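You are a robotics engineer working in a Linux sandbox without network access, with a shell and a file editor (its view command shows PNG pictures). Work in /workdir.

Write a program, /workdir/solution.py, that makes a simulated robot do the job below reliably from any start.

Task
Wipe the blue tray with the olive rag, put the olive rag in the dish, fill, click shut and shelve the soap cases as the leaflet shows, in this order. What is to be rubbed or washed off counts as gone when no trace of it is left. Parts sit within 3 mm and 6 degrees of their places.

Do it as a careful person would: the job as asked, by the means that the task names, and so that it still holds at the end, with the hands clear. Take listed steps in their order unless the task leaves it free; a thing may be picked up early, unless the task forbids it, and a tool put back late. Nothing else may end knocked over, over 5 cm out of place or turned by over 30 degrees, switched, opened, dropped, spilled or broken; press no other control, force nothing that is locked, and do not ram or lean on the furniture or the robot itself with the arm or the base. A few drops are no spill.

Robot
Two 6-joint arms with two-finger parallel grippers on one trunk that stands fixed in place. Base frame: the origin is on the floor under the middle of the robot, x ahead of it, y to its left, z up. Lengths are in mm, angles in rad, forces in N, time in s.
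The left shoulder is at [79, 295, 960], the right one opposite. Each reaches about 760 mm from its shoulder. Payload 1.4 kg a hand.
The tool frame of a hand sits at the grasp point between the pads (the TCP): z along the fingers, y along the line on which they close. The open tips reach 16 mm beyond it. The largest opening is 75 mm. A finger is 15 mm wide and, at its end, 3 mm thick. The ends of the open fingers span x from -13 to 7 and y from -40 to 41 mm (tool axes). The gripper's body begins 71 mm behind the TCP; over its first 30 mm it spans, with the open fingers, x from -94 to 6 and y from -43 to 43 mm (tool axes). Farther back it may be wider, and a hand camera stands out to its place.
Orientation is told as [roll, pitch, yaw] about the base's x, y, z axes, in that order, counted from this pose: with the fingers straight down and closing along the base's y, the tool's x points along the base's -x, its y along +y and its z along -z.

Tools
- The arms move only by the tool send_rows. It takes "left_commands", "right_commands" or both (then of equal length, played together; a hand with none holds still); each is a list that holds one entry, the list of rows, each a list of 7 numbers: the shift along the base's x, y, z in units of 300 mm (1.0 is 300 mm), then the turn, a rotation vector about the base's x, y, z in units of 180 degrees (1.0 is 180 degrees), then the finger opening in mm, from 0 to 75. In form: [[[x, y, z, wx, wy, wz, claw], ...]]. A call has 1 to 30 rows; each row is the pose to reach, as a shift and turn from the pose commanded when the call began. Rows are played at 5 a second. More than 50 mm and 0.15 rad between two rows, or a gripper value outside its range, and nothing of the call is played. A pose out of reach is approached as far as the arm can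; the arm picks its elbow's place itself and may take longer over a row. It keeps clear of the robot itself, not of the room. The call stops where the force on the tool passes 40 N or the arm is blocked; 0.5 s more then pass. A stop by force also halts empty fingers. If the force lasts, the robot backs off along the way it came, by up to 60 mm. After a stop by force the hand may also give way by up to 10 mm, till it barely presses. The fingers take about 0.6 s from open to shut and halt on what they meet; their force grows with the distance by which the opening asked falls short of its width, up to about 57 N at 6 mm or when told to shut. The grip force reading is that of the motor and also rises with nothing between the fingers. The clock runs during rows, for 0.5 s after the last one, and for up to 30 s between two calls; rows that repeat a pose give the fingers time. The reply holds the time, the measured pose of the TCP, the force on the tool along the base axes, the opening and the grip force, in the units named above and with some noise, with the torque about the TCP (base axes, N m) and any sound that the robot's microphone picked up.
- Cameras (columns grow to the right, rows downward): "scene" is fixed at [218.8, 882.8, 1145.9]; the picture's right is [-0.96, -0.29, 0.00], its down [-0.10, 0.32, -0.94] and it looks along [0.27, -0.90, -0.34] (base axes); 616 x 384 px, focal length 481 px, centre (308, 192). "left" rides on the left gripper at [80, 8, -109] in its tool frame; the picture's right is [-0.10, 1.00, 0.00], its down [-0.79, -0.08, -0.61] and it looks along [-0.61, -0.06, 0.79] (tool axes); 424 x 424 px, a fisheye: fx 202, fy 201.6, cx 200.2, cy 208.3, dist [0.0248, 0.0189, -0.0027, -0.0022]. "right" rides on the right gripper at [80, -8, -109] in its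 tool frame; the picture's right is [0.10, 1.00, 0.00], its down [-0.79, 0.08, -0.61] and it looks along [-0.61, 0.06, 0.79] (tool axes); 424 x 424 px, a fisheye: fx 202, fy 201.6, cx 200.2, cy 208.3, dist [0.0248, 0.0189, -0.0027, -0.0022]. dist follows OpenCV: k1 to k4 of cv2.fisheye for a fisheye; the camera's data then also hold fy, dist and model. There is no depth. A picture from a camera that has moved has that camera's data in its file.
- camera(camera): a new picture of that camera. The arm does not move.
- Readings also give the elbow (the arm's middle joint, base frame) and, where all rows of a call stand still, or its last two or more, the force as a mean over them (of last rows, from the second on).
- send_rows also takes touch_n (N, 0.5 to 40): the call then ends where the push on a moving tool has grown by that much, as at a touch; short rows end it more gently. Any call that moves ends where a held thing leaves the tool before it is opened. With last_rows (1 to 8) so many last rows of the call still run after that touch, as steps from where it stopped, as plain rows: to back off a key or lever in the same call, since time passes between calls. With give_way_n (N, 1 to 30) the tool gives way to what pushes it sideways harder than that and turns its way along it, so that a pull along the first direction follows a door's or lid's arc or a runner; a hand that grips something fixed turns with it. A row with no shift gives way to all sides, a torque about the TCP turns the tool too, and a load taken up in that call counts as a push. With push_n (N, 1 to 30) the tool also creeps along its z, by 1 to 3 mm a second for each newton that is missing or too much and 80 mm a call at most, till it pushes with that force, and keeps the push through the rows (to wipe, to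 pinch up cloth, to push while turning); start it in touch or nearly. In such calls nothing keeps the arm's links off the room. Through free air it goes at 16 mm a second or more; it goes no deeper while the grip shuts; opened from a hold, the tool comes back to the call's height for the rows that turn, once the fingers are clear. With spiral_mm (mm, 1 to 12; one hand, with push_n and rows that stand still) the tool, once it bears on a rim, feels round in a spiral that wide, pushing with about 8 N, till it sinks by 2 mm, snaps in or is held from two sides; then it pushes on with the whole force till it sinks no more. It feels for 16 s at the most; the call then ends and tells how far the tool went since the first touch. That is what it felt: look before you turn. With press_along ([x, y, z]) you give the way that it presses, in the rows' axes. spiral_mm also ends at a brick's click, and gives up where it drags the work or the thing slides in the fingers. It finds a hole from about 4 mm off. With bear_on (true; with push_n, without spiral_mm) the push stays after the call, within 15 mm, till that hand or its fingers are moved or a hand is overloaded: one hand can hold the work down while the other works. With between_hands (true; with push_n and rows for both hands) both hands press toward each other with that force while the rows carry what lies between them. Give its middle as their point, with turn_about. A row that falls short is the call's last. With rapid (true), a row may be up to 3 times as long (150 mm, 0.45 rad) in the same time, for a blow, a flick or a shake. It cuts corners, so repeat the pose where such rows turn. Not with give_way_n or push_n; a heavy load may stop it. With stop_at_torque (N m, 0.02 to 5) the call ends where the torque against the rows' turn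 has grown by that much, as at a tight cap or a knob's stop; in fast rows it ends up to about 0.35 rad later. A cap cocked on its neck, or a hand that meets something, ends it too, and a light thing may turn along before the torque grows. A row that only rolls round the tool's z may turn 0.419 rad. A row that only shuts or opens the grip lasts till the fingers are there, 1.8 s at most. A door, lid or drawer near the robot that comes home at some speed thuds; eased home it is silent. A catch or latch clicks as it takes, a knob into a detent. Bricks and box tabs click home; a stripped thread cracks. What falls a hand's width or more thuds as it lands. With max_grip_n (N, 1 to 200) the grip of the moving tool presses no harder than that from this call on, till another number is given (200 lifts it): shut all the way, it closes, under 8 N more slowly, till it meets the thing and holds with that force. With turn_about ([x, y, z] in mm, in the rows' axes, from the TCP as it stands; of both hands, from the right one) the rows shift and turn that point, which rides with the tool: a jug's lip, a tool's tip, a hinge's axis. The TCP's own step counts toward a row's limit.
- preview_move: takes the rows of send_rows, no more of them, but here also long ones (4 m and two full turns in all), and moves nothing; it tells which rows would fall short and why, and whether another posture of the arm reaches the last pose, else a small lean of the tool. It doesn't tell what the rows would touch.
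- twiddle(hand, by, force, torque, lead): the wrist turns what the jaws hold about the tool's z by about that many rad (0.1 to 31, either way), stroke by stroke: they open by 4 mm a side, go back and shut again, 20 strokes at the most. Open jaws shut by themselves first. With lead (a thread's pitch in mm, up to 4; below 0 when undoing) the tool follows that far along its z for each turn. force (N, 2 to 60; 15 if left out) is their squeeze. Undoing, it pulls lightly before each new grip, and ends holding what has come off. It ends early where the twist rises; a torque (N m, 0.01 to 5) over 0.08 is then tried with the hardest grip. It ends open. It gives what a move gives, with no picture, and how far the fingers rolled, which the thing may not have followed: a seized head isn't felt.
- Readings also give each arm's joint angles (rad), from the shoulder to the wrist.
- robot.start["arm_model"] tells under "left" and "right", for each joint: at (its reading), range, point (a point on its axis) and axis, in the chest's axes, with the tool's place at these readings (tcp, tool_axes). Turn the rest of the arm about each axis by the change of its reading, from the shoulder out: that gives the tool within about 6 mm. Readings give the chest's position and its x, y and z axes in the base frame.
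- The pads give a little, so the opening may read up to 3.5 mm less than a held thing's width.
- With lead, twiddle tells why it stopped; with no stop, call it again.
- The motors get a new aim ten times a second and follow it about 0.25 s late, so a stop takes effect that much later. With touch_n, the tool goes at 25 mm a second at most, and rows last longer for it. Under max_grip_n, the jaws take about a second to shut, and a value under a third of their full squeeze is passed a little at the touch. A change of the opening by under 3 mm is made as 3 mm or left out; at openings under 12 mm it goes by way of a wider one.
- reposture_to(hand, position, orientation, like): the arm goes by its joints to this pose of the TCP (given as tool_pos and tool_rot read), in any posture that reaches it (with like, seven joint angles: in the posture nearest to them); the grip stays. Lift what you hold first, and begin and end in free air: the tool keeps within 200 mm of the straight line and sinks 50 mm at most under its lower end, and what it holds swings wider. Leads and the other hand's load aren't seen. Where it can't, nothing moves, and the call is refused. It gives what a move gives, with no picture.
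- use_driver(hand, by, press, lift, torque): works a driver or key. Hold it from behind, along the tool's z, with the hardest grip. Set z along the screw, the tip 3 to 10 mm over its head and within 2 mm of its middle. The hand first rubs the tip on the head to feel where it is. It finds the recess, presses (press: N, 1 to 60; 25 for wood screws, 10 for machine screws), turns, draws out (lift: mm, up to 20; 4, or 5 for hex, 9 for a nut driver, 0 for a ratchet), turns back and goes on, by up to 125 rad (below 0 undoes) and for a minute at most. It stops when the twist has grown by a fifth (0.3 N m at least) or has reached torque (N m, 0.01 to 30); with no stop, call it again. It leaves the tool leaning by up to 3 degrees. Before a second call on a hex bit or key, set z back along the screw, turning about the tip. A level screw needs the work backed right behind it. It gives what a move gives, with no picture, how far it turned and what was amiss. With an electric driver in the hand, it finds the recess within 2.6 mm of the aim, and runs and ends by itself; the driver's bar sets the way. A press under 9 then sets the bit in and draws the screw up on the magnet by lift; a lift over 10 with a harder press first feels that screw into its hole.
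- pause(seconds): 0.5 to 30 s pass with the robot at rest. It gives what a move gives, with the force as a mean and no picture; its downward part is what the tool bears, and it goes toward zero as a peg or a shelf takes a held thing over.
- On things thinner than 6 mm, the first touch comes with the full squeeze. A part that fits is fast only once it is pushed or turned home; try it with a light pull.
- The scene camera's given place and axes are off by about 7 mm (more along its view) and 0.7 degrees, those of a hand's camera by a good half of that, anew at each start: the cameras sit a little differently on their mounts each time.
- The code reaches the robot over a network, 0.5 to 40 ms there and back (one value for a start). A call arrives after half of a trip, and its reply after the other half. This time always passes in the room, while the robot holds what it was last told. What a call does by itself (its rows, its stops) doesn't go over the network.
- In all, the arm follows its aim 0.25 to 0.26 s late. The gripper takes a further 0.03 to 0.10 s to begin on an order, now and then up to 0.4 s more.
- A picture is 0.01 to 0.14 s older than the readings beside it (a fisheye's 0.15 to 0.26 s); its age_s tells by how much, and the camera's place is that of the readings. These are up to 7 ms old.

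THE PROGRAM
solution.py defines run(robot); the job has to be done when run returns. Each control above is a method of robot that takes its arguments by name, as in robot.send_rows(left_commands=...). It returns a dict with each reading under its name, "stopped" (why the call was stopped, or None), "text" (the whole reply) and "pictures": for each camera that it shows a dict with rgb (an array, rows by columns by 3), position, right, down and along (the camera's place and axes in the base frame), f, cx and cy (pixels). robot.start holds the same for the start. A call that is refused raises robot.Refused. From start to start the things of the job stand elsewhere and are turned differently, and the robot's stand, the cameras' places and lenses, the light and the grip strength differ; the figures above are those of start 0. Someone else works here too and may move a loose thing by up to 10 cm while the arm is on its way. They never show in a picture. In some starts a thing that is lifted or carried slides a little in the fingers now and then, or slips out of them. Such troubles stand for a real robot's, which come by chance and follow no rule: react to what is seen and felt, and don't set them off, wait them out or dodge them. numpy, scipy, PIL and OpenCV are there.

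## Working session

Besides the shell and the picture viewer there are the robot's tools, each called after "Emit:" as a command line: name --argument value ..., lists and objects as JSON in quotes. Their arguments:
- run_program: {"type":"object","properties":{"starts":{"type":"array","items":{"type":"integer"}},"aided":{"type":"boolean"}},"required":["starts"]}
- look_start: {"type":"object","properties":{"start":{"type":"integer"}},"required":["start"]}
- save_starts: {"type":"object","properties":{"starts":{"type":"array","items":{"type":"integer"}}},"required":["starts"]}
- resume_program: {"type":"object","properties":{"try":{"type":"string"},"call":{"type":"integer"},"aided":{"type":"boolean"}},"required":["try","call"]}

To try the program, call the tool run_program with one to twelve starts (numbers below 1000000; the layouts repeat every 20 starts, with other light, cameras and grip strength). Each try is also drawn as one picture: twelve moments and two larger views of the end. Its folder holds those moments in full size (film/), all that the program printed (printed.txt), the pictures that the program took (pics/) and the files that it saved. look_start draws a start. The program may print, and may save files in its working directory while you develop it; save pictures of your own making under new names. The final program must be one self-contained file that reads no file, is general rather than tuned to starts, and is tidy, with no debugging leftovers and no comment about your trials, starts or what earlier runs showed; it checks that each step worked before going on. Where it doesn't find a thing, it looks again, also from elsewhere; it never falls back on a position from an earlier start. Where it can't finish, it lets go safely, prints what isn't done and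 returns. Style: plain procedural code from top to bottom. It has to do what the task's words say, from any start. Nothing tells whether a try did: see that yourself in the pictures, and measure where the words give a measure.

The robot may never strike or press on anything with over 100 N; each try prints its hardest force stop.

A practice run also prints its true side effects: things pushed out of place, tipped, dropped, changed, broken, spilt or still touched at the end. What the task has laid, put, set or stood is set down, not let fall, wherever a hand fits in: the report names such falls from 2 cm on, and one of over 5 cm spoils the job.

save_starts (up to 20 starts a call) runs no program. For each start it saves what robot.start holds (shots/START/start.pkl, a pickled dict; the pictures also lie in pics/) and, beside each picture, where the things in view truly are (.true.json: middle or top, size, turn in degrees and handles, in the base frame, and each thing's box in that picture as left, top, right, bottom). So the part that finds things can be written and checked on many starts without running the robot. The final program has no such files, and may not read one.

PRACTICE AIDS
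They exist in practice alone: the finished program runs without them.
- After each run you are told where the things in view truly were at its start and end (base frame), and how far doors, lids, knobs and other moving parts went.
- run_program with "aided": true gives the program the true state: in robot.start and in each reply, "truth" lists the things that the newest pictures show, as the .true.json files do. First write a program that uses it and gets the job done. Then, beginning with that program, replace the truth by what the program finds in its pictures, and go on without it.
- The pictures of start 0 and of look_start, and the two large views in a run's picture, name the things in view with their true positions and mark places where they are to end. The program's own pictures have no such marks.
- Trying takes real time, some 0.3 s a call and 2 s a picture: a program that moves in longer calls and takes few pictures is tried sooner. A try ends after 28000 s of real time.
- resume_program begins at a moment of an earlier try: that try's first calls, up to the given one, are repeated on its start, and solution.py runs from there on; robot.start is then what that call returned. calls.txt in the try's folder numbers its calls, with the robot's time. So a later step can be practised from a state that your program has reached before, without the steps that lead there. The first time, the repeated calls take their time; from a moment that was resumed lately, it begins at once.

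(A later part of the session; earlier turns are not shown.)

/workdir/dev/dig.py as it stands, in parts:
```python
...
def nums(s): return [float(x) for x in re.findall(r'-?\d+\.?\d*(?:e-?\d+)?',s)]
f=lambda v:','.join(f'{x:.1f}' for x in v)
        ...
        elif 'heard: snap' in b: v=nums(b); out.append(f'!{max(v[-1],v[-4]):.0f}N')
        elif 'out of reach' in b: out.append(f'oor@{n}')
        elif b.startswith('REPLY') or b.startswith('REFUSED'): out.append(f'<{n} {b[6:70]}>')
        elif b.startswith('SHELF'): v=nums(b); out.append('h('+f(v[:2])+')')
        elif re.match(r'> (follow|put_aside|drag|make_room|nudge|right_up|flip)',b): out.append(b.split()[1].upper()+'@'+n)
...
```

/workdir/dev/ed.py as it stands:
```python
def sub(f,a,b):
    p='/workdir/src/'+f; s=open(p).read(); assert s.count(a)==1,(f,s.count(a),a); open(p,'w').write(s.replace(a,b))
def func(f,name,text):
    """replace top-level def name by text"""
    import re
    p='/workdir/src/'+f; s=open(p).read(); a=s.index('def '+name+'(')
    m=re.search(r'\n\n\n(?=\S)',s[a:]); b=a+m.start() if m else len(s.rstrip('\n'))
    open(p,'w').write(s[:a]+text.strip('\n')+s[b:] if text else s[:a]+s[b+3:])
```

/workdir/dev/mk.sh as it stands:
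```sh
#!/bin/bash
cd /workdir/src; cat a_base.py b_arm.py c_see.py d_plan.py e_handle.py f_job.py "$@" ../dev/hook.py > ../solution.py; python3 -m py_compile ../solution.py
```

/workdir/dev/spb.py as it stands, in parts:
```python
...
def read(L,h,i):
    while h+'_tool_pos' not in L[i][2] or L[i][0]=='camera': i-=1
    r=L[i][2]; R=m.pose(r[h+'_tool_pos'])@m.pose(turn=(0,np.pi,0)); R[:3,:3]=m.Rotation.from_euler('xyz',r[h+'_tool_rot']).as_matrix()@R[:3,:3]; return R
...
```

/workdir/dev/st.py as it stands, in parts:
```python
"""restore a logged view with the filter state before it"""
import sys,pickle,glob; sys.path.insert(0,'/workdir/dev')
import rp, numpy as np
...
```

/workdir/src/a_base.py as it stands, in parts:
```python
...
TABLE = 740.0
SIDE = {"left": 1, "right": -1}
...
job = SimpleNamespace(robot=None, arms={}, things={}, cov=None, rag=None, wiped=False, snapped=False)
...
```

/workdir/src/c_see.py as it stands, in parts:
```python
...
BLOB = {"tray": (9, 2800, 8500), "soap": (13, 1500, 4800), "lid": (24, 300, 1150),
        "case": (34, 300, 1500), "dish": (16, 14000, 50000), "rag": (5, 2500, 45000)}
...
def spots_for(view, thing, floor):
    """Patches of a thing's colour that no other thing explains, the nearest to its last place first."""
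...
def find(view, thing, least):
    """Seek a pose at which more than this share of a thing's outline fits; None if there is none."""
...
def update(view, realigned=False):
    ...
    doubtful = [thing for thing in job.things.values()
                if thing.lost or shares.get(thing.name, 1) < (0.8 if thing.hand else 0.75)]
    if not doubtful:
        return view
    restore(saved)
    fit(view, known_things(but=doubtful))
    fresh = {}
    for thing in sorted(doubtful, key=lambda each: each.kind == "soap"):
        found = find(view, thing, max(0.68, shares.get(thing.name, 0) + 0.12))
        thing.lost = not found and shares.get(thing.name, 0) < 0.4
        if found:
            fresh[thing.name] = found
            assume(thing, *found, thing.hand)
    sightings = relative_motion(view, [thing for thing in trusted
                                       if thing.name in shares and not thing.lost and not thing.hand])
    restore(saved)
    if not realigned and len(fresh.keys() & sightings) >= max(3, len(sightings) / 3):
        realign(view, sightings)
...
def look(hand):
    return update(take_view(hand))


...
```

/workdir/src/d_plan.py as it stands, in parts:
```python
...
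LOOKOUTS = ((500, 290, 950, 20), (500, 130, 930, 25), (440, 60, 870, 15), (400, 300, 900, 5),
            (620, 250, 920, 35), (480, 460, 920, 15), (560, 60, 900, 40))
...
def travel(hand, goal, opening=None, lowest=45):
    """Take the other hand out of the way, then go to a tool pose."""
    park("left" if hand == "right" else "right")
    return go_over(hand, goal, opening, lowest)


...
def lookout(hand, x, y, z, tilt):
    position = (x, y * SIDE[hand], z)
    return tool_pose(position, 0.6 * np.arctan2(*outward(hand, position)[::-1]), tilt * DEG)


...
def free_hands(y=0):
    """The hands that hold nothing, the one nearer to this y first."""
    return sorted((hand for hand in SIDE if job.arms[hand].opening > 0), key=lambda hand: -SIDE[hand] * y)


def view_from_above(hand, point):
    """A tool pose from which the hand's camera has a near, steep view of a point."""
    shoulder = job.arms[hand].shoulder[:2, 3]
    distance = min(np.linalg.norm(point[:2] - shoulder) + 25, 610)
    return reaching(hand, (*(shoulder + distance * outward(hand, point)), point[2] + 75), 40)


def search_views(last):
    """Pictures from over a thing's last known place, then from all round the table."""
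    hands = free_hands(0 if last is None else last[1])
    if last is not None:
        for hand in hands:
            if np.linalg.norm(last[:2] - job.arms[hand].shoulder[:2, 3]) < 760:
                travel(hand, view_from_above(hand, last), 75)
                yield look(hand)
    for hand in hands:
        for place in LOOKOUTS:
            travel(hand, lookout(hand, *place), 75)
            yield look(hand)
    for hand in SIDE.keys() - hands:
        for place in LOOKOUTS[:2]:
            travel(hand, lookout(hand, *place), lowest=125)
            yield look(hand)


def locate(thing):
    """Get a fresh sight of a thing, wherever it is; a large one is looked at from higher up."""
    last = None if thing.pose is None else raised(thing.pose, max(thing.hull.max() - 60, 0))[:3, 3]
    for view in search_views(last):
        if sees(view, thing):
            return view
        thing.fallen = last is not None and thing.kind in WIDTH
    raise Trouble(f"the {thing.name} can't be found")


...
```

```bash
cd /workdir/dev; cat > /tmp/e7.py <<'EOF'
import sys; sys.path.insert(0,'/workdir/dev')
from ed import *
sub('c_see.py','''        found = find(view, thing, max(0.68, shares.get(thing.name, 0) + 0.12))
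''','''        least = 0.6 if thing.kind in ("lid", "case") else 0.68
        found = find(view, thing, max(least, shares.get(thing.name, 0) + 0.12))
''')
func('d_plan.py','search_views','''
def near_views(point, hands):
    """Pictures from over a point, by those of the hands that get near it."""
    for hand in hands:
        if np.linalg.norm(point[:2] - job.arms[hand].shoulder[:2, 3]) < 760:
            travel(hand, view_from_above(hand, point), 75)
            yield look(hand)


def search_views(last, hints=lambda view: []):
    """Pictures from over a thing's last known place, then from all round and over what they hint at."""
    hands = free_hands(0 if last is None else last[1])
    if last is not None:
        yield from near_views(last, hands)
    for hand in hands:
        for place in LOOKOUTS:
            travel(hand, lookout(hand, *place), 75)
            view = look(hand)
            yield view
            for x, y, _ in hints(view)[:1]:
                yield from near_views(np.array([x, y, TABLE + 15]), [hand])
    for hand in SIDE.keys() - hands:
        for place in LOOKOUTS[:2]:
            travel(hand, lookout(hand, *place), lowest=125)
            yield look(hand)
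''')
sub('d_plan.py','''    for view in search_views(last):
        if sees''','''    for view in search_views(last, lambda view: spots_for(view, thing, TABLE) if thing.kind in BLOB else []):
        if sees''')
p='/workdir/dev/dig.py'; s=open(p).read()
s=s.replace("""v=nums(b); out.append('h('+f(v[:2])+')')""","""v=nums(b); out+=['h('+f(v[:2])+')']*int(np.hypot(*v[:2])<60)""")
s=s.replace("""        elif 'out of reach' in b""","""        elif 'held thing left' in b: out.append(f'SLIP@{n}')
        elif 'out of reach' in b""")
open(p,'w').write(s)
EOF
python3 /tmp/e7.py; ./mk.sh
```

```text
(no output)
```

Emit:
run_program --starts '[16,17,13,7,8,10]' --aided true

```text
start 16: the program ran to its end; ended at 798 s after 701 calls; force stops 0; side effects: none; picture: runs/021_start16/film.png
truly, at the start (base frame, mm): olive rag middle [453.0, 353.0, 745.0], its own corners [[522.0, 427.0, 742.0], [509.0, 279.0, 745.0], [476.0, 275.0, 741.0], [508.0, 416.0, 756.0]], 54% lying open; blue tray middle [477.0, -32.0, 748.0], turned -121.0 degrees; dish top [722.0, 252.0, 744.0], turned -62.0 degrees; white guest soap middle [597.0, -382.0, 750.0], turned -115.0 degrees; pink tray middle [409.0, 96.0, 748.0], turned -93.0 degrees; yellow guest soap middle [530.0, -276.0, 750.0], turned -136.0 degrees; green tray middle [432.0, 219.0, 748.0], turned -86.0 degrees; purple guest soap middle [675.0, -284.0, 750.0], turned -70.0 degrees; patterned lid middle [488.0, -127.0, 752.0], turned -92.0 degrees; patterned lid middle [386.0, -236.0, 752.0], turned -101.0 degrees; patterned lid middle [395.0, -352.0, 752.0], turned -130.0 degrees
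truly, at the end (base frame, mm): olive rag middle [726.0, 250.0, 752.0], its own corners [[794.0, 287.0, 772.0], [763.0, 171.0, 750.0], [733.0, 174.0, 746.0], [791.0, 289.0, 762.0]], 49% lying open; blue tray middle [606.0, 80.0, 784.0], turned -92.0 degrees; dish top [722.0, 252.0, 744.0], turned -62.0 degrees; pink tray middle [604.0, -25.0, 784.0], turned -92.0 degrees; green tray middle [600.0, -129.0, 784.0], turned 89.0 degrees; patterned lid middle [606.0, 80.0, 798.0], turned -92.0 degrees; patterned lid middle [604.0, -25.0, 798.0], turned -92.0 degrees; patterned lid middle [600.0, -129.0, 798.0], turned -91.0 degrees
The job is done.

start 17: the program ran to its end; ended at 758 s after 637 calls; force stops 0; side effects: none; picture: runs/021_start17/film.png
truly, at the start (base frame, mm): olive rag middle [422.0, 363.0, 745.0], its own corners [[488.0, 440.0, 742.0], [481.0, 292.0, 745.0], [448.0, 287.0, 741.0], [474.0, 429.0, 756.0]], 54% lying open; blue tray middle [490.0, -32.0, 748.0], turned -108.0 degrees; dish top [587.0, 314.0, 744.0], turned -95.0 degrees; white guest soap middle [533.0, -276.0, 750.0], turned -88.0 degrees; pink tray middle [374.0, 91.0, 748.0], turned -96.0 degrees; yellow guest soap middle [616.0, -386.0, 750.0], turned -86.0 degrees; green tray middle [378.0, 212.0, 748.0], turned -47.0 degrees; purple guest soap middle [680.0, -278.0, 750.0], turned -97.0 degrees; patterned lid middle [413.0, -127.0, 752.0], turned -95.0 degrees; patterned lid middle [417.0, -243.0, 752.0], turned -93.0 degrees; patterned lid middle [388.0, -345.0, 752.0], turned -95.0 degrees; enamel dish middle [587.0, 314.0, 754.0], turned -95.0 degrees
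truly, at the end (base frame, mm): olive rag middle [585.0, 306.0, 752.0], its own corners [[663.0, 363.0, 745.0], [640.0, 241.0, 749.0], [605.0, 236.0, 745.0], [646.0, 355.0, 760.0]], 49% lying open; blue tray middle [587.0, 99.0, 784.0], turned -89.0 degrees; dish top [587.0, 314.0, 744.0], turned -95.0 degrees; pink tray middle [590.0, -7.0, 784.0], turned -89.0 degrees; green tray middle [591.0, -112.0, 784.0], turned -88.0 degrees; patterned lid middle [587.0, 99.0, 798.0], turned -89.0 degrees; patterned lid middle [590.0, -7.0, 798.0], turned -88.0 degrees; patterned lid middle [591.0, -112.0, 798.0], turned -88.0 degrees; enamel dish middle [587.0, 314.0, 754.0], turned -95.0 degrees
The job is done.

start 13: the program ran to its end; ended at 830 s after 706 calls; force stops 0; side effects: none; picture: runs/021_start13/film.png
truly, at the start (base frame, mm): olive rag middle [438.0, 380.0, 745.0], its own corners [[506.0, 455.0, 742.0], [495.0, 307.0, 745.0], [462.0, 303.0, 741.0], [492.0, 444.0, 756.0]], 54% lying open; blue tray middle [456.0, -32.0, 748.0], turned -80.0 degrees; dish top [684.0, 363.0, 744.0], turned -68.0 degrees; white guest soap middle [522.0, -288.0, 750.0], turned -72.0 degrees; pink tray middle [484.0, 80.0, 748.0], turned -68.0 degrees; yellow guest soap middle [509.0, -416.0, 750.0], turned -131.0 degrees; green tray middle [378.0, 188.0, 748.0], turned -84.0 degrees; purple guest soap middle [614.0, -188.0, 750.0], turned -110.0 degrees; patterned lid middle [426.0, -116.0, 752.0], turned -97.0 degrees; patterned lid middle [406.0, -231.0, 752.0], turned -95.0 degrees; patterned lid middle [401.0, -320.0, 752.0], turned -97.0 degrees
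truly, at the end (base frame, mm): olive rag middle [679.0, 358.0, 752.0], its own corners [[751.0, 413.0, 760.0], [728.0, 285.0, 748.0], [695.0, 285.0, 745.0], [738.0, 412.0, 758.0]], 49% lying open; blue tray middle [595.0, 110.0, 784.0], turned -91.0 degrees; dish top [684.0, 363.0, 744.0], turned -68.0 degrees; pink tray middle [593.0, 4.0, 784.0], turned -90.0 degrees; green tray middle [591.0, -100.0, 784.0], turned -91.0 degrees; patterned lid middle [595.0, 110.0, 798.0], turned -91.0 degrees; patterned lid middle [593.0, 4.0, 798.0], turned -91.0 degrees; patterned lid middle [591.0, -100.0, 798.0], turned -91.0 degrees; enamel dish middle [684.0, 363.0, 754.0], turned -68.0 degrees
The job is done.

start 7: the program ran to its end; ended at 913 s after 808 calls; force stops 0; side effects: none; picture: runs/021_start7/film.png
truly, at the start (base frame, mm): olive rag middle [437.0, 338.0, 745.0], its own corners [[507.0, 410.0, 742.0], [491.0, 263.0, 745.0], [458.0, 260.0, 741.0], [492.0, 400.0, 756.0]], 54% lying open; blue tray middle [406.0, -32.0, 748.0], turned -46.0 degrees; dish top [610.0, 286.0, 744.0], turned -100.0 degrees; white guest soap middle [499.0, -277.0, 750.0], turned -102.0 degrees; pink tray middle [490.0, 92.0, 748.0], turned -88.0 degrees; yellow guest soap middle [528.0, -452.0, 750.0], turned -86.0 degrees; green tray middle [403.0, 211.0, 748.0], turned -95.0 degrees; purple guest soap middle [682.0, -257.0, 750.0], turned -112.0 degrees; patterned lid middle [394.0, -171.0, 752.0], turned -79.0 degrees; patterned lid middle [386.0, -260.0, 752.0], turned -91.0 degrees; patterned lid middle [365.0, -362.0, 752.0], turned -85.0 degrees; enamel dish middle [610.0, 286.0, 754.0], turned -100.0 degrees
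truly, at the end (base frame, mm): olive rag middle [619.0, 278.0, 752.0], its own corners [[698.0, 327.0, 748.0], [664.0, 206.0, 749.0], [634.0, 205.0, 750.0], [683.0, 320.0, 764.0]], 49% lying open; blue tray middle [584.0, 63.0, 784.0], turned -93.0 degrees; dish top [610.0, 286.0, 744.0], turned -100.0 degrees; pink tray middle [580.0, -44.0, 784.0], turned -93.0 degrees; green tray middle [575.0, -148.0, 784.0], turned -93.0 degrees; patterned lid middle [584.0, 63.0, 798.0], turned -93.0 degrees; patterned lid middle [580.0, -44.0, 798.0], turned -93.0 degrees; patterned lid middle [575.0, -148.0, 798.0], turned -93.0 degrees; enamel dish middle [610.0, 286.0, 754.0], turned -100.0 degrees
The job is done.

start 8: the program ran to its end; ended at 1332 s after 1258 calls; force stops 0; side effects: none; picture: runs/021_start8/film.png
truly, at the start (base frame, mm): olive rag middle [425.0, 389.0, 745.0], its own corners [[488.0, 467.0, 742.0], [485.0, 319.0, 745.0], [453.0, 313.0, 741.0], [474.0, 455.0, 756.0]], 54% lying open; blue tray middle [452.0, 34.0, 748.0], turned -87.0 degrees; dish top [655.0, 377.0, 744.0], turned -116.0 degrees; white guest soap middle [543.0, -240.0, 750.0], turned -83.0 degrees; pink tray middle [393.0, 115.0, 748.0], turned -72.0 degrees; yellow guest soap middle [505.0, -384.0, 750.0], turned -94.0 degrees; green tray middle [471.0, 252.0, 748.0], turned -121.0 degrees; purple guest soap middle [679.0, -258.0, 750.0], turned -86.0 degrees; patterned lid middle [393.0, -58.0, 752.0], turned -82.0 degrees; patterned lid middle [419.0, -159.0, 752.0], turned -103.0 degrees; patterned lid middle [409.0, -269.0, 752.0], turned -102.0 degrees
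truly, at the end (base frame, mm): olive rag middle [659.0, 367.0, 753.0], its own corners [[733.0, 427.0, 746.0], [704.0, 293.0, 748.0], [677.0, 296.0, 750.0], [712.0, 422.0, 760.0]], 46% lying open; blue tray middle [597.0, 127.0, 784.0], turned -88.0 degrees; dish top [655.0, 377.0, 744.0], turned -116.0 degrees; pink tray middle [601.0, 22.0, 784.0], turned -88.0 degrees; green tray middle [605.0, -81.0, 784.0], turned -88.0 degrees; patterned lid middle [597.0, 127.0, 798.0], turned -87.0 degrees; patterned lid middle [601.0, 22.0, 798.0], turned -88.0 degrees; patterned lid middle [605.0, -81.0, 798.0], turned -88.0 degrees; enamel dish middle [655.0, 377.0, 754.0], turned -116.0 degrees
The job is done.

start 10: the program ran to its end; ended at 803 s after 693 calls; force stops 0; side effects: none; picture: runs/021_start10/film.png
truly, at the start (base frame, mm): olive rag middle [397.0, 415.0, 745.0], its own corners [[458.0, 495.0, 742.0], [460.0, 347.0, 745.0], [427.0, 339.0, 741.0], [445.0, 483.0, 756.0]], 54% lying open; blue tray middle [412.0, 59.0, 748.0], turned -79.0 degrees; dish top [603.0, 418.0, 744.0], turned -62.0 degrees; white guest soap middle [646.0, -296.0, 750.0], turned -81.0 degrees; pink tray middle [429.0, 160.0, 748.0], turned -98.0 degrees; yellow guest soap middle [508.0, -371.0, 750.0], turned -78.0 degrees; green tray middle [406.0, 251.0, 748.0], turned -84.0 degrees; purple guest soap middle [644.0, -201.0, 750.0], turned -83.0 degrees; patterned lid middle [424.0, -79.0, 752.0], turned -80.0 degrees; patterned lid middle [482.0, -165.0, 752.0], turned -90.0 degrees; patterned lid middle [486.0, -254.0, 752.0], turned -82.0 degrees; enamel dish middle [603.0, 418.0, 754.0], turned -62.0 degrees
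truly, at the end (base frame, mm): olive rag middle [603.0, 418.0, 751.0], its own corners [[659.0, 485.0, 766.0], [669.0, 363.0, 749.0], [632.0, 352.0, 745.0], [656.0, 477.0, 760.0]], 50% lying open; blue tray middle [576.0, 159.0, 784.0], turned -86.0 degrees; dish top [603.0, 418.0, 744.0], turned -62.0 degrees; pink tray middle [585.0, 53.0, 784.0], turned -86.0 degrees; green tray middle [591.0, -52.0, 784.0], turned -86.0 degrees; patterned lid middle [576.0, 159.0, 798.0], turned -86.0 degrees; patterned lid middle [585.0, 53.0, 798.0], turned -86.0 degrees; patterned lid middle [591.0, -52.0, 798.0], turned -86.0 degrees; enamel dish middle [603.0, 418.0, 754.0], turned -62.0 degrees
The job is done.
```

```bash
cd /workdir; python3 dev/dig.py 021 | cut -c1-1500
```

```text
021_start7 REALIGN@18 rag REALIGN@56 J@79:blue tr(23,-6,-0,p-0) res0 dishT |FIb s- ws:R10 s(1.5,-1.3) ws:L10 s(0.7,0.8) |FIp s- pt:L10 ys:R10 s(1.0,-0.3) |FIg s- gt:L10 gt:R30 ps:R30 J@339:purple (15,-0,-0,p-0) s(0.5,0.9) |CLb |FIb s(0.7,0.8) l1:R10 g1.5 !12N |CLp |FIp s(1.0,-0.2) l3:R10 g1.1 !13N |CLg |FIg s(0.5,0.9) l2:R10 g1.9 !18N |SHb bt:L25 J@659:shelf(-4,5,-0,p-0) h(-1.3,0.8) |SHp pt:R25 J@680:shelf(17,-11,0,p0) J@680:dish(-7,-17,-0,p0) FOLLOW@680 J@730:shelf(-9,3,-0,p-0) J@730:blue tr(10,-8,0,p-0) h(0.4,-1.1) |SHg gt:R15 h(-0.2,-0.7) |CHECK J@795:dish(6,15,-0,p0) dishT |SHb REALIGN@798 h(-1.3,0.7) |SHp h(0.5,-1.1) |SHg h(-0.1,-0.7) end@808 cpu44
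021_start8 rag res0 dishT |FIb s- ws:R15 MISS@109 s- ws:R15 s(2.0,0.1) ws:L10 SLIP@176 s(2.1,-0.9) |FIp s- ys:R15 s(0.6,1.9) ys:L10 s(0.7,-1.3) |FIg s- gt:L10 ps:R35 s(1.2,1.9) ps:L10 s(0.3,1.4) |CLb |FIb s(2.0,-0.9) l3:L10 g1.9 !11N |CLp |FIp s(0.7,-1.2) l2:R15 g6.1 g1.5 !20N |CLg |FIg s(0.3,1.4) l1:R35 g1.5 !12N |SHb bt:L25 h(-2.1,0.4) bt:L25 h(0.3,-0.7) |SHp pt:L35 h(-0.7,-0.7) |SHg gt:R35 h(-2.1,0.5) gt:R30 h(-2.9,0.6) gt:R30 h(-2.2,1.2) gt:R30 h(-3.0,1.5) gt:R30 h(5.0,3.4) gt:R30 h(-2.3,1.5) gt:R30 h(-0.7,1.2) |CHECK dishT |SHb h(0.4,-0.6) |SHp h(-0.9,-0.5) |SHg h(-0.8,1.3) end@1258 cpu62
021_start10 rag res0 dishT |FIb s- ws:R25 J@116:white s(-3,-0,-2,p8) J@124:white s(0,-0,4,p-9) s(-0.1,-1.0) |FIp s- pt:L10 ys:R10 s(-0.0,1.0) |FIg s- gt:L10 ps:R30 s(-0.9,0.5) |CLb |FIb s(-0.1,-1.0) l1:R10 g1.8 !15N |CLp |FIp s(-0.0,1.0) l2:R10 g1.1 !13N |CLg |FIg s(-0.9,0.5) l3:R25 g2.0 !12N |SHb bt:L15 h(-0.5,0.7) |SHp pt:L30 h(-1.5,1.1) pt:L30 h(0.8,-0.1) |SHg gt:R30 h(0.3,-0.2) |CHECK dishT |SHb h(-0.5,0.6) |SHp h(0.8,-0.1) |SHg h(0.2,-0.2) end@693 cpu37
021_start13 rag res0 dishT |FIb s- ws:R10 s(0.8,-1.2) |FIp s- pt:L10 ys:R10 s(-0.4,2.2) ys:L10 s(1.0,-0.3) |FIg s- gt:L10 DRAG@304 J@317:purple (-52,40,0,p-0) s- ps:R25 s(0.0,-1.4) |CLb |FIb s(0.7,-1.2) l1:R10 g1.4 !16N |CLp |FIp s(1.0,-0.3) l2:R10 g1.3 !16N |CLg |FIg s(0.0,-1.4) l3:R25 g1.8 !15N |SHb bt:L25 h(-0.1,0.5) |SHp pt:L35 h(-0.7,-0.7) |SHg gt:R25 h(-1.0,0.1) |CHECK dishT |SHb h(-0.0,0.5) |SHp h(-0.6,-0.7) |SHg h(-1.0,0.2) end@706 cpu42
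021_start16 rag res0 dishT |FIb s- ws:R20 SLIP@120 MISS@128 s- ws:R20 s(-1.9,1.2) |FIp s- ys:R15 s(2.0,0.1) |FIg s- gt:L10 ps:R35 oor@257 s(-0.0,0.0) |CLb |FIb s(-1.9,1.2) l1:R10 g6.5 g6.3 g1.7 !16N |CLp |FIp s(2.0,0.1) l2:R15 g2.2 !16N |CLg |FIg s(0.0,0.0) l3:R10 g1.4 !12N |SHb bt:L30 h(-1.0,-0.6) |SHp pt:R40 h(-0.1,-0.2) |SHg gt:R25 h(-1.3,0.2) |CHECK dishT |SHb h(-1.0,-0.7) |SHp h(-0.1,-0.2) |SHg h(-1.2,0.3) end@701 cpu36
021_start17 bt:R10 rag res0 dishT |FIb s- ws:R10 s(0.1,-1.0) |FIp s- ys:R25 s(-1.0,-1.0) |FIg s- gt:R30 ps:R35 s(-1.4,0.4) |CLb |FIb s(0.1,-1.0) l1:R10 g1.4 !15N |CLp |FIp s(-1.0,-1.0) l2:R10 g1.4 !14N |CLg |FIg s(-1.4,0.4) l3:R10 g2.2 !18N |SHb bt:L25 h(-0.7,0.5) |SHp pt:R35 h(-0.3,-0.3) |SHg gt:R25 h(-0.6,0.2) |CHECK dishT |SHb h(-0.7,0.5) |SHp h(-0.3,-0.3) |SHg h(-0.6,0.2) end@637 cpu34
```

```bash
cd /workdir; wc -l src/*.py; cat src/a_base.py
```

```text
  105 src/a_base.py
  238 src/b_arm.py
  583 src/c_see.py
  309 src/d_plan.py
  235 src/e_handle.py
  405 src/f_job.py
    7 src/x_dirt.py
 1882 total
"""Wipe the blue tray, put the rag in the dish, then fill, click shut and shelve the soap cases.

Poses are 4 x 4 matrices (mm, base frame). A thing's frame lies in the middle of its
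underside, with x along its length. One Kalman filter, fed with the outlines that the hand
cameras see, keeps the poses of all things and the errors of both arms' readings.
"""
from types import SimpleNamespace

import cv2
import numpy as np
from scipy.spatial.transform import Rotation

TABLE = 740.0
SIDE = {"left": 1, "right": -1}
DEG = np.pi / 180

job = SimpleNamespace(robot=None, arms={}, things={}, cov=None, rag=None, wiped=False, snapped=False)


class Trouble(Exception):
    """A step that could not be done."""


# ---------------------------------------------------------------- geometry

def pose(shift=(0, 0, 0), turn=(0, 0, 0)):
    matrix = np.eye(4)
    matrix[:3, :3] = cv2.Rodrigues(np.array(turn, float))[0]
    matrix[:3, 3] = shift
    return matrix


def from_twist(twist):
    return pose(twist[:3], twist[3:])


def inverse(matrix):
    return np.linalg.inv(matrix)


def difference(goal, start):
    """Shift and turn from start to goal, along the base axes."""
    turn = Rotation.from_matrix(goal[:3, :3] @ start[:3, :3].T).as_rotvec()
    return np.r_[goal[:3, 3] - start[:3, 3], turn]


def displaced(start, change):
    """The pose that differs from start by this shift and turn along the base axes."""
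    result = pose(turn=change[3:]) @ start
    result[:3, 3] = start[:3, 3] + change[:3]
    return result


def adjoint(matrix):
    result = np.kron(np.eye(2), matrix[:3, :3])
    result[:3, 3:] = np.cross(matrix[:3, 3], matrix[:3, :3], axis=0)
    return result


def carry(matrix, points):
    return np.asarray(points, float) @ matrix[:3, :3].T + matrix[:3, 3]


def raised(matrix, height):
    return pose((0, 0, height)) @ matrix


def flat(x, y, yaw, z=TABLE):
    return pose((x, y, z), (0, 0, yaw))


def yaw_of(matrix):
    return np.arctan2(matrix[1, 0], matrix[0, 0])


def tilt_of(matrix):
    return np.arccos(np.clip(matrix[2, 2], -1, 1))


def half_turn(angle):
    """The angle, modulo half a turn, that is nearest to zero."""
    return (angle + np.pi / 2) % np.pi - np.pi / 2


def turned_toward(place, yaw):
    """Of the two ways round in which a thing fills a place, the one nearer to this heading."""
    return place if np.cos(yaw_of(place) - yaw) > 0 else place @ pose(turn=(0, 0, np.pi))


def heading_of(tool):
    return np.arctan2(-tool[0, 1], tool[1, 1])


def between(start, goal, share):
    """A tool pose on the way from start to goal; the hand never turns round by its back."""
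    swing = np.r_[0, 0, 0, 0, 0, heading_of(goal) - heading_of(start)]
    rest = difference(displaced(goal, -swing), start)
    return displaced(displaced(start, share * rest), share * swing)


def tool_pose(position, heading, tilt=0.0):
    """Fingers down, then tilted so that they point forward along the heading."""
    return pose(position, (0, 0, heading)) @ pose(turn=(0, np.pi - tilt, 0))
```

```bash
cd /workdir; cat src/b_arm.py
```

```text
# ---------------------------------------------------------------- arms

JOINTS = [0, 1, 3, 4, 5, 6]
MID_ANGLES = np.array([0.3, 0.8, 1.2, 0.8, 1.57, 0.0])
# Errors of an arm's readings: joint zeros, joint scales, its seat, and a local remainder.
LOCAL_SPREAD = np.array([1.0, 1.0, 1.0, 0.004, 0.004, 0.004])
ARM_SPREAD = np.r_[np.array([0.9, 2.4, 3.4, 4.2, 1.8, 2.4]) * DEG, [0.015] * 6,
                   [3.0] * 3, [0.012] * 3, LOCAL_SPREAD]
JOINT_DRAG = np.array([0.0035, 0.010, 0.008, 0.006, 0.0065, 0.005])
JOINT_STIFFNESS = 1000 * np.array([80, 80, 80, 10, 10, 10])
# The wrist's place in the tool frame, and the links in the arm's plane as up + forward * 1j.
WRIST = np.array([-44.0, 0, -166.3, 1])
SHOULDER_LINK, UPPER_ARM, FOREARM, WRIST_LINK = 40.9 + 20j, 264.0, 245.0 - 60j, 74.0
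TURN_ARM = np.array([1, 1, 1, 200, 200, 200])


def chain(arm, angles):
    """Tool pose at these joint angles, and each joint's twist about the base origin."""
    link, twists = arm.chest, []
    for point, axis, angle in zip(arm.points, arm.axes, angles - arm.rest):
        direction = link[:3, :3] @ axis
        twists.append(np.r_[np.cross(carry(link, point), direction), direction])
        step = pose(turn=axis * angle)
        step[:3, 3] = point - step[:3, :3] @ point
        link = link @ step
    return link @ arm.tool, np.array(twists).T


def jacobian(arm, angles):
    tool, twists = chain(arm, angles)
    return tool, adjoint(pose(-tool[:3, 3])) @ twists


def solve_angles(arm, goals):
    """Joint angles for a tool pose, or for a stack of them; too far a pose stretches the elbow."""
    goals = inverse(arm.shoulder) @ goals
    wrist = goals[..., :3, :] @ WRIST
    heading = np.arctan2(wrist[..., 1], wrist[..., 0])
    level = (goals[..., 0, :3] + 1j * goals[..., 1, :3]) * np.exp(-1j * heading[..., None])
    pitch = np.arctan2(level[..., 2].real, goals[..., 2, 2]) % (2 * np.pi)
    sway = -np.arcsin(np.clip(level[..., 2].imag, -1, 1))
    roll = np.arctan2(level[..., 0].imag, level[..., 1].imag)
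    link = (wrist[..., 2] + 1j * np.hypot(wrist[..., 0], wrist[..., 1])
            - SHOULDER_LINK - WRIST_LINK * np.exp(1j * pitch))
    bend = np.arccos(np.clip((abs(link) ** 2 - UPPER_ARM ** 2 - abs(FOREARM) ** 2)
                             / (2 * UPPER_ARM * abs(FOREARM)), -1, 1))
    lift = np.angle(link / (UPPER_ARM + abs(FOREARM) * np.exp(1j * bend)))
    elbow = bend - np.angle(FOREARM)
    return np.stack([-arm.side * heading, lift, elbow, pitch - lift - elbow,
                     np.pi / 2 - arm.side * sway, -arm.side * roll], axis=-1)


def leeway(hand, goals):
    """How far (rad) the arm stays from being stretched out or at a joint's end at these poses."""
    arm = job.arms[hand]
    angles = solve_angles(arm, goals)
    ends = np.minimum(angles - arm.limits[0], arm.limits[1] - angles).min(axis=-1)
    return np.minimum(ends - 0.1, (angles[..., 2] - 0.55) / 2)


def correction(arm, angles):
    """What takes a read tool pose to the true one, and the twists that its errors cause."""
    error, offset = arm.error, angles - MID_ANGLES
    bent, twists = chain(arm, angles + error[:6] + error[6:12] * offset)
    seat = arm.shoulder @ from_twist(error[12:18]) @ inverse(arm.shoulder)
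    fix = seat @ bent @ from_twist(error[18:]) @ inverse(chain(arm, angles)[0])
    return fix, np.hstack([twists, twists * offset, adjoint(arm.shoulder), adjoint(bent)])


def tool_now(hand):
    arm = job.arms[hand]
    return correction(arm, arm.angles)[0] @ arm.read


def as_read(arm, goal):
    """The reading at which the tool truly is at the goal."""
    read = goal
    for _ in range(3):
        read = inverse(correction(arm, solve_angles(arm, read))[0]) @ goal
    return read


def take_readings(reply):
    for hand, arm in job.arms.items():
        read = pose(reply[hand + "_tool_pos"]) @ pose(turn=(0, np.pi, 0))
        read[:3, :3] = Rotation.from_euler("xyz", reply[hand + "_tool_rot"]).as_matrix() @ read[:3, :3]
        if arm.read is not None:
            fade_local_error(arm, np.linalg.norm(difference(read, arm.read) * TURN_ARM))
        arm.read = read
        arm.angles = np.array(reply[hand + "_joint angles"])[JOINTS]
        arm.gap = reply[hand + "_finger_gap"]
    job.snapped |= "snap" in reply["text"].partition("heard:")[2].partition("\n")[0]
    return reply


def fade_local_error(arm, travel):
    """The local remainder of an arm's error is forgotten as the arm moves on."""
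    keep, rows = np.exp(-travel / 300), arm.rows[18:]
    arm.error[18:] *= keep
    job.cov[rows] *= keep
    job.cov[:, rows] *= keep
    job.cov[rows, rows] += (1 - keep ** 2) * LOCAL_SPREAD ** 2


def set_up_arms(start):
    chest = pose(start["chest position"])
    chest[:3, :3] = np.array(start["chest axes"]).T
    for number, hand in enumerate(SIDE):
        model = start["arm_model"][hand]
        tool = pose(model["tcp"])
        tool[:3, :3] = Rotation.from_matrix(np.array(model["tool_axes"]).T).as_matrix()
        axes, points = np.array(model["axis"])[JOINTS], np.array(model["point"])[JOINTS]
        job.arms[hand] = SimpleNamespace(
            chest=chest, tool=tool, points=points, axes=axes / np.linalg.norm(axes, axis=1)[:, None],
            rest=np.array(model["at"])[JOINTS], limits=np.array(model["range"])[JOINTS].T,
            shoulder=chest @ pose(points[0]), side=SIDE[hand], error=np.zeros(24), rows=24 * number + np.arange(24),
            read=None, mount=np.eye(4), gain=None)
    take_readings(start)
    for arm in job.arms.values():
        arm.command, arm.opening = arm.read, min(arm.gap, 75.0)
        at_work = correction(arm, MID_ANGLES)[1]
        tip = (adjoint(pose(-chain(arm, MID_ANGLES)[0][:3, 3])) @ at_work)[:3]
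        information = np.diag(ARM_SPREAD ** -2.0) + tip.T @ tip / 6 ** 2
        job.cov[np.ix_(arm.rows, arm.rows)] = np.linalg.inv(information)


def take_up_slack(hand):
    """Command the pose at which the arm is read, so that its command is known again."""
    arm = job.arms[hand]
    turn = Rotation.from_matrix((arm.read @ pose(turn=(0, np.pi, 0)))[:3, :3]).as_euler("xyz")
    arm.command = arm.read
    try:
        take_readings(job.robot.reposture_to(hand=hand, position=arm.read[:3, 3].tolist(),
                                             orientation=turn.tolist(), like=np.insert(arm.angles, 2, 0).tolist()))
    except job.robot.Refused:
        pass


def play(hand, commands, opening=None, **options):
    """Send commanded poses as rows, in as many calls as it takes; tells whether all were played."""
    arm = job.arms[hand]
    if opening is not None:
        arm.opening = float(np.clip(opening, 0, 75))
    poses, last = [], arm.command
    for command in commands:
        change = difference(command, last)
        count = int(max(np.linalg.norm(change[:3]) / 48, np.linalg.norm(change[3:]) / 0.14)) + 1
        poses += [displaced(last, change * (step + 1) / count) for step in range(count)]
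        last = command
    for first in range(0, len(poses), 20):
        batch = poses[first:first + 20]
        rows = [[*(difference(command, arm.command) / ([300] * 3 + [np.pi] * 3)).tolist(), arm.opening]
                for command in batch]
        reply = take_readings(job.robot.send_rows(**{hand + "_commands": [rows]}, **options))
        arm.command = batch[-1]
        if reply["stopped"] or "out of reach" in reply["text"]:
            take_up_slack(hand)
        if reply["stopped"]:
            return False
    return True


def move(hand, goal, opening=None, step=35.0):
    """Go straight to a true tool pose, leading each joint by the drag of its friction."""
    arm = job.arms[hand]
    goal = as_read(arm, goal)
    change = difference(goal, arm.read)
    count = int(max(np.linalg.norm(change[:3]), 300 * np.linalg.norm(change[3:])) / step) + 2
    commands, angles = [], solve_angles(arm, arm.read)
    for share in np.sin(np.linspace(0, np.pi / 2, count + 1)[1:]) ** 1.5:
        read = between(arm.read, goal, share)
        before, angles = angles, solve_angles(arm, read)
        lead = JOINT_DRAG * np.tanh((angles - before) * count / 0.006)
        commands.append(displaced(read, jacobian(arm, angles)[1] @ lead))
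    return play(hand, commands + commands[-1:], opening)


def settle(hand, goal, tolerance=0.8, upright=1.5, tries=8):
    """Work the joints through their friction till the tool is at a true pose."""
    arm = job.arms[hand]
    read = as_read(arm, goal)
    weights = np.array([1, 1, tolerance / upright, 45, 45, 45]) / tolerance
    boost = np.zeros(6)
    for _ in range(tries):
        miss = difference(read, arm.read) * weights
        if np.linalg.norm(miss) < 1.3:
            return True
        slopes = jacobian(arm, arm.angles)[1]
        wanted = fewest_joints(slopes * weights[:, None], miss)
        boost = np.where(boost * wanted > 0, boost, 0)
        before = arm.read
        command = displaced(before, slopes @ (wanted + JOINT_DRAG * np.sign(wanted) + boost))
        play(hand, [command] * 2)
        moved = np.linalg.lstsq(slopes * TURN_ARM[:, None], difference(arm.read, before) * TURN_ARM)[0]
        boost += np.sign(wanted) * 0.3 * JOINT_DRAG * (moved * np.sign(wanted) < 0.4 * np.abs(wanted))
    return np.linalg.norm(difference(read, arm.read) * weights) < 1.3


def fewest_joints(slopes, miss):
    """Joint steps that make up for a miss; joints whose slip would do more harm stay put."""
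    slip = (np.linalg.norm(slopes, axis=0) * 0.2 * JOINT_DRAG) ** 2
    best = (np.inf, None)
    for pattern in range(1, 64):
        used = (pattern >> np.arange(6)) & 1 > 0
        steps = np.zeros(6)
        steps[used] = np.linalg.lstsq(slopes[:, used], miss)[0]
        cost = np.sum((slopes @ steps - miss) ** 2) + slip[used].sum() + np.sum((steps / 0.04) ** 2)
        if cost < best[0]:
            best = (cost, steps)
    return best[1]


def pushing(arm, read, point, newtons):
    """The command at which the soft joints, held at this reading, push a point of the tool straight down."""
    angles, force = solve_angles(arm, read), np.array([0, 0, -newtons])
    tool, twists = chain(arm, angles)
    give = twists.T @ np.r_[force, np.cross(carry(tool, point), force)] / JOINT_STIFFNESS
    return read @ inverse(tool) @ chain(arm, angles + give)[0]


def come_to_rest(hand):
    """Wait till the arm stands still, since a picture is older than the readings beside it."""
    arm = job.arms[hand]
    for _ in range(3):
        before = arm.read
        take_readings(job.robot.pause(seconds=0.5))
        if np.linalg.norm(difference(arm.read, before) * TURN_ARM) < 0.6:
            return


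def set_fingers(hand, opening, **options):
    """Work the fingers with the arm slack, so that their jolt doesn't shift it."""
    arm = job.arms[hand]
    play(hand, [arm.read] * 2)
    play(hand, [arm.command] * 2, opening, **options)
    return arm.gap
```

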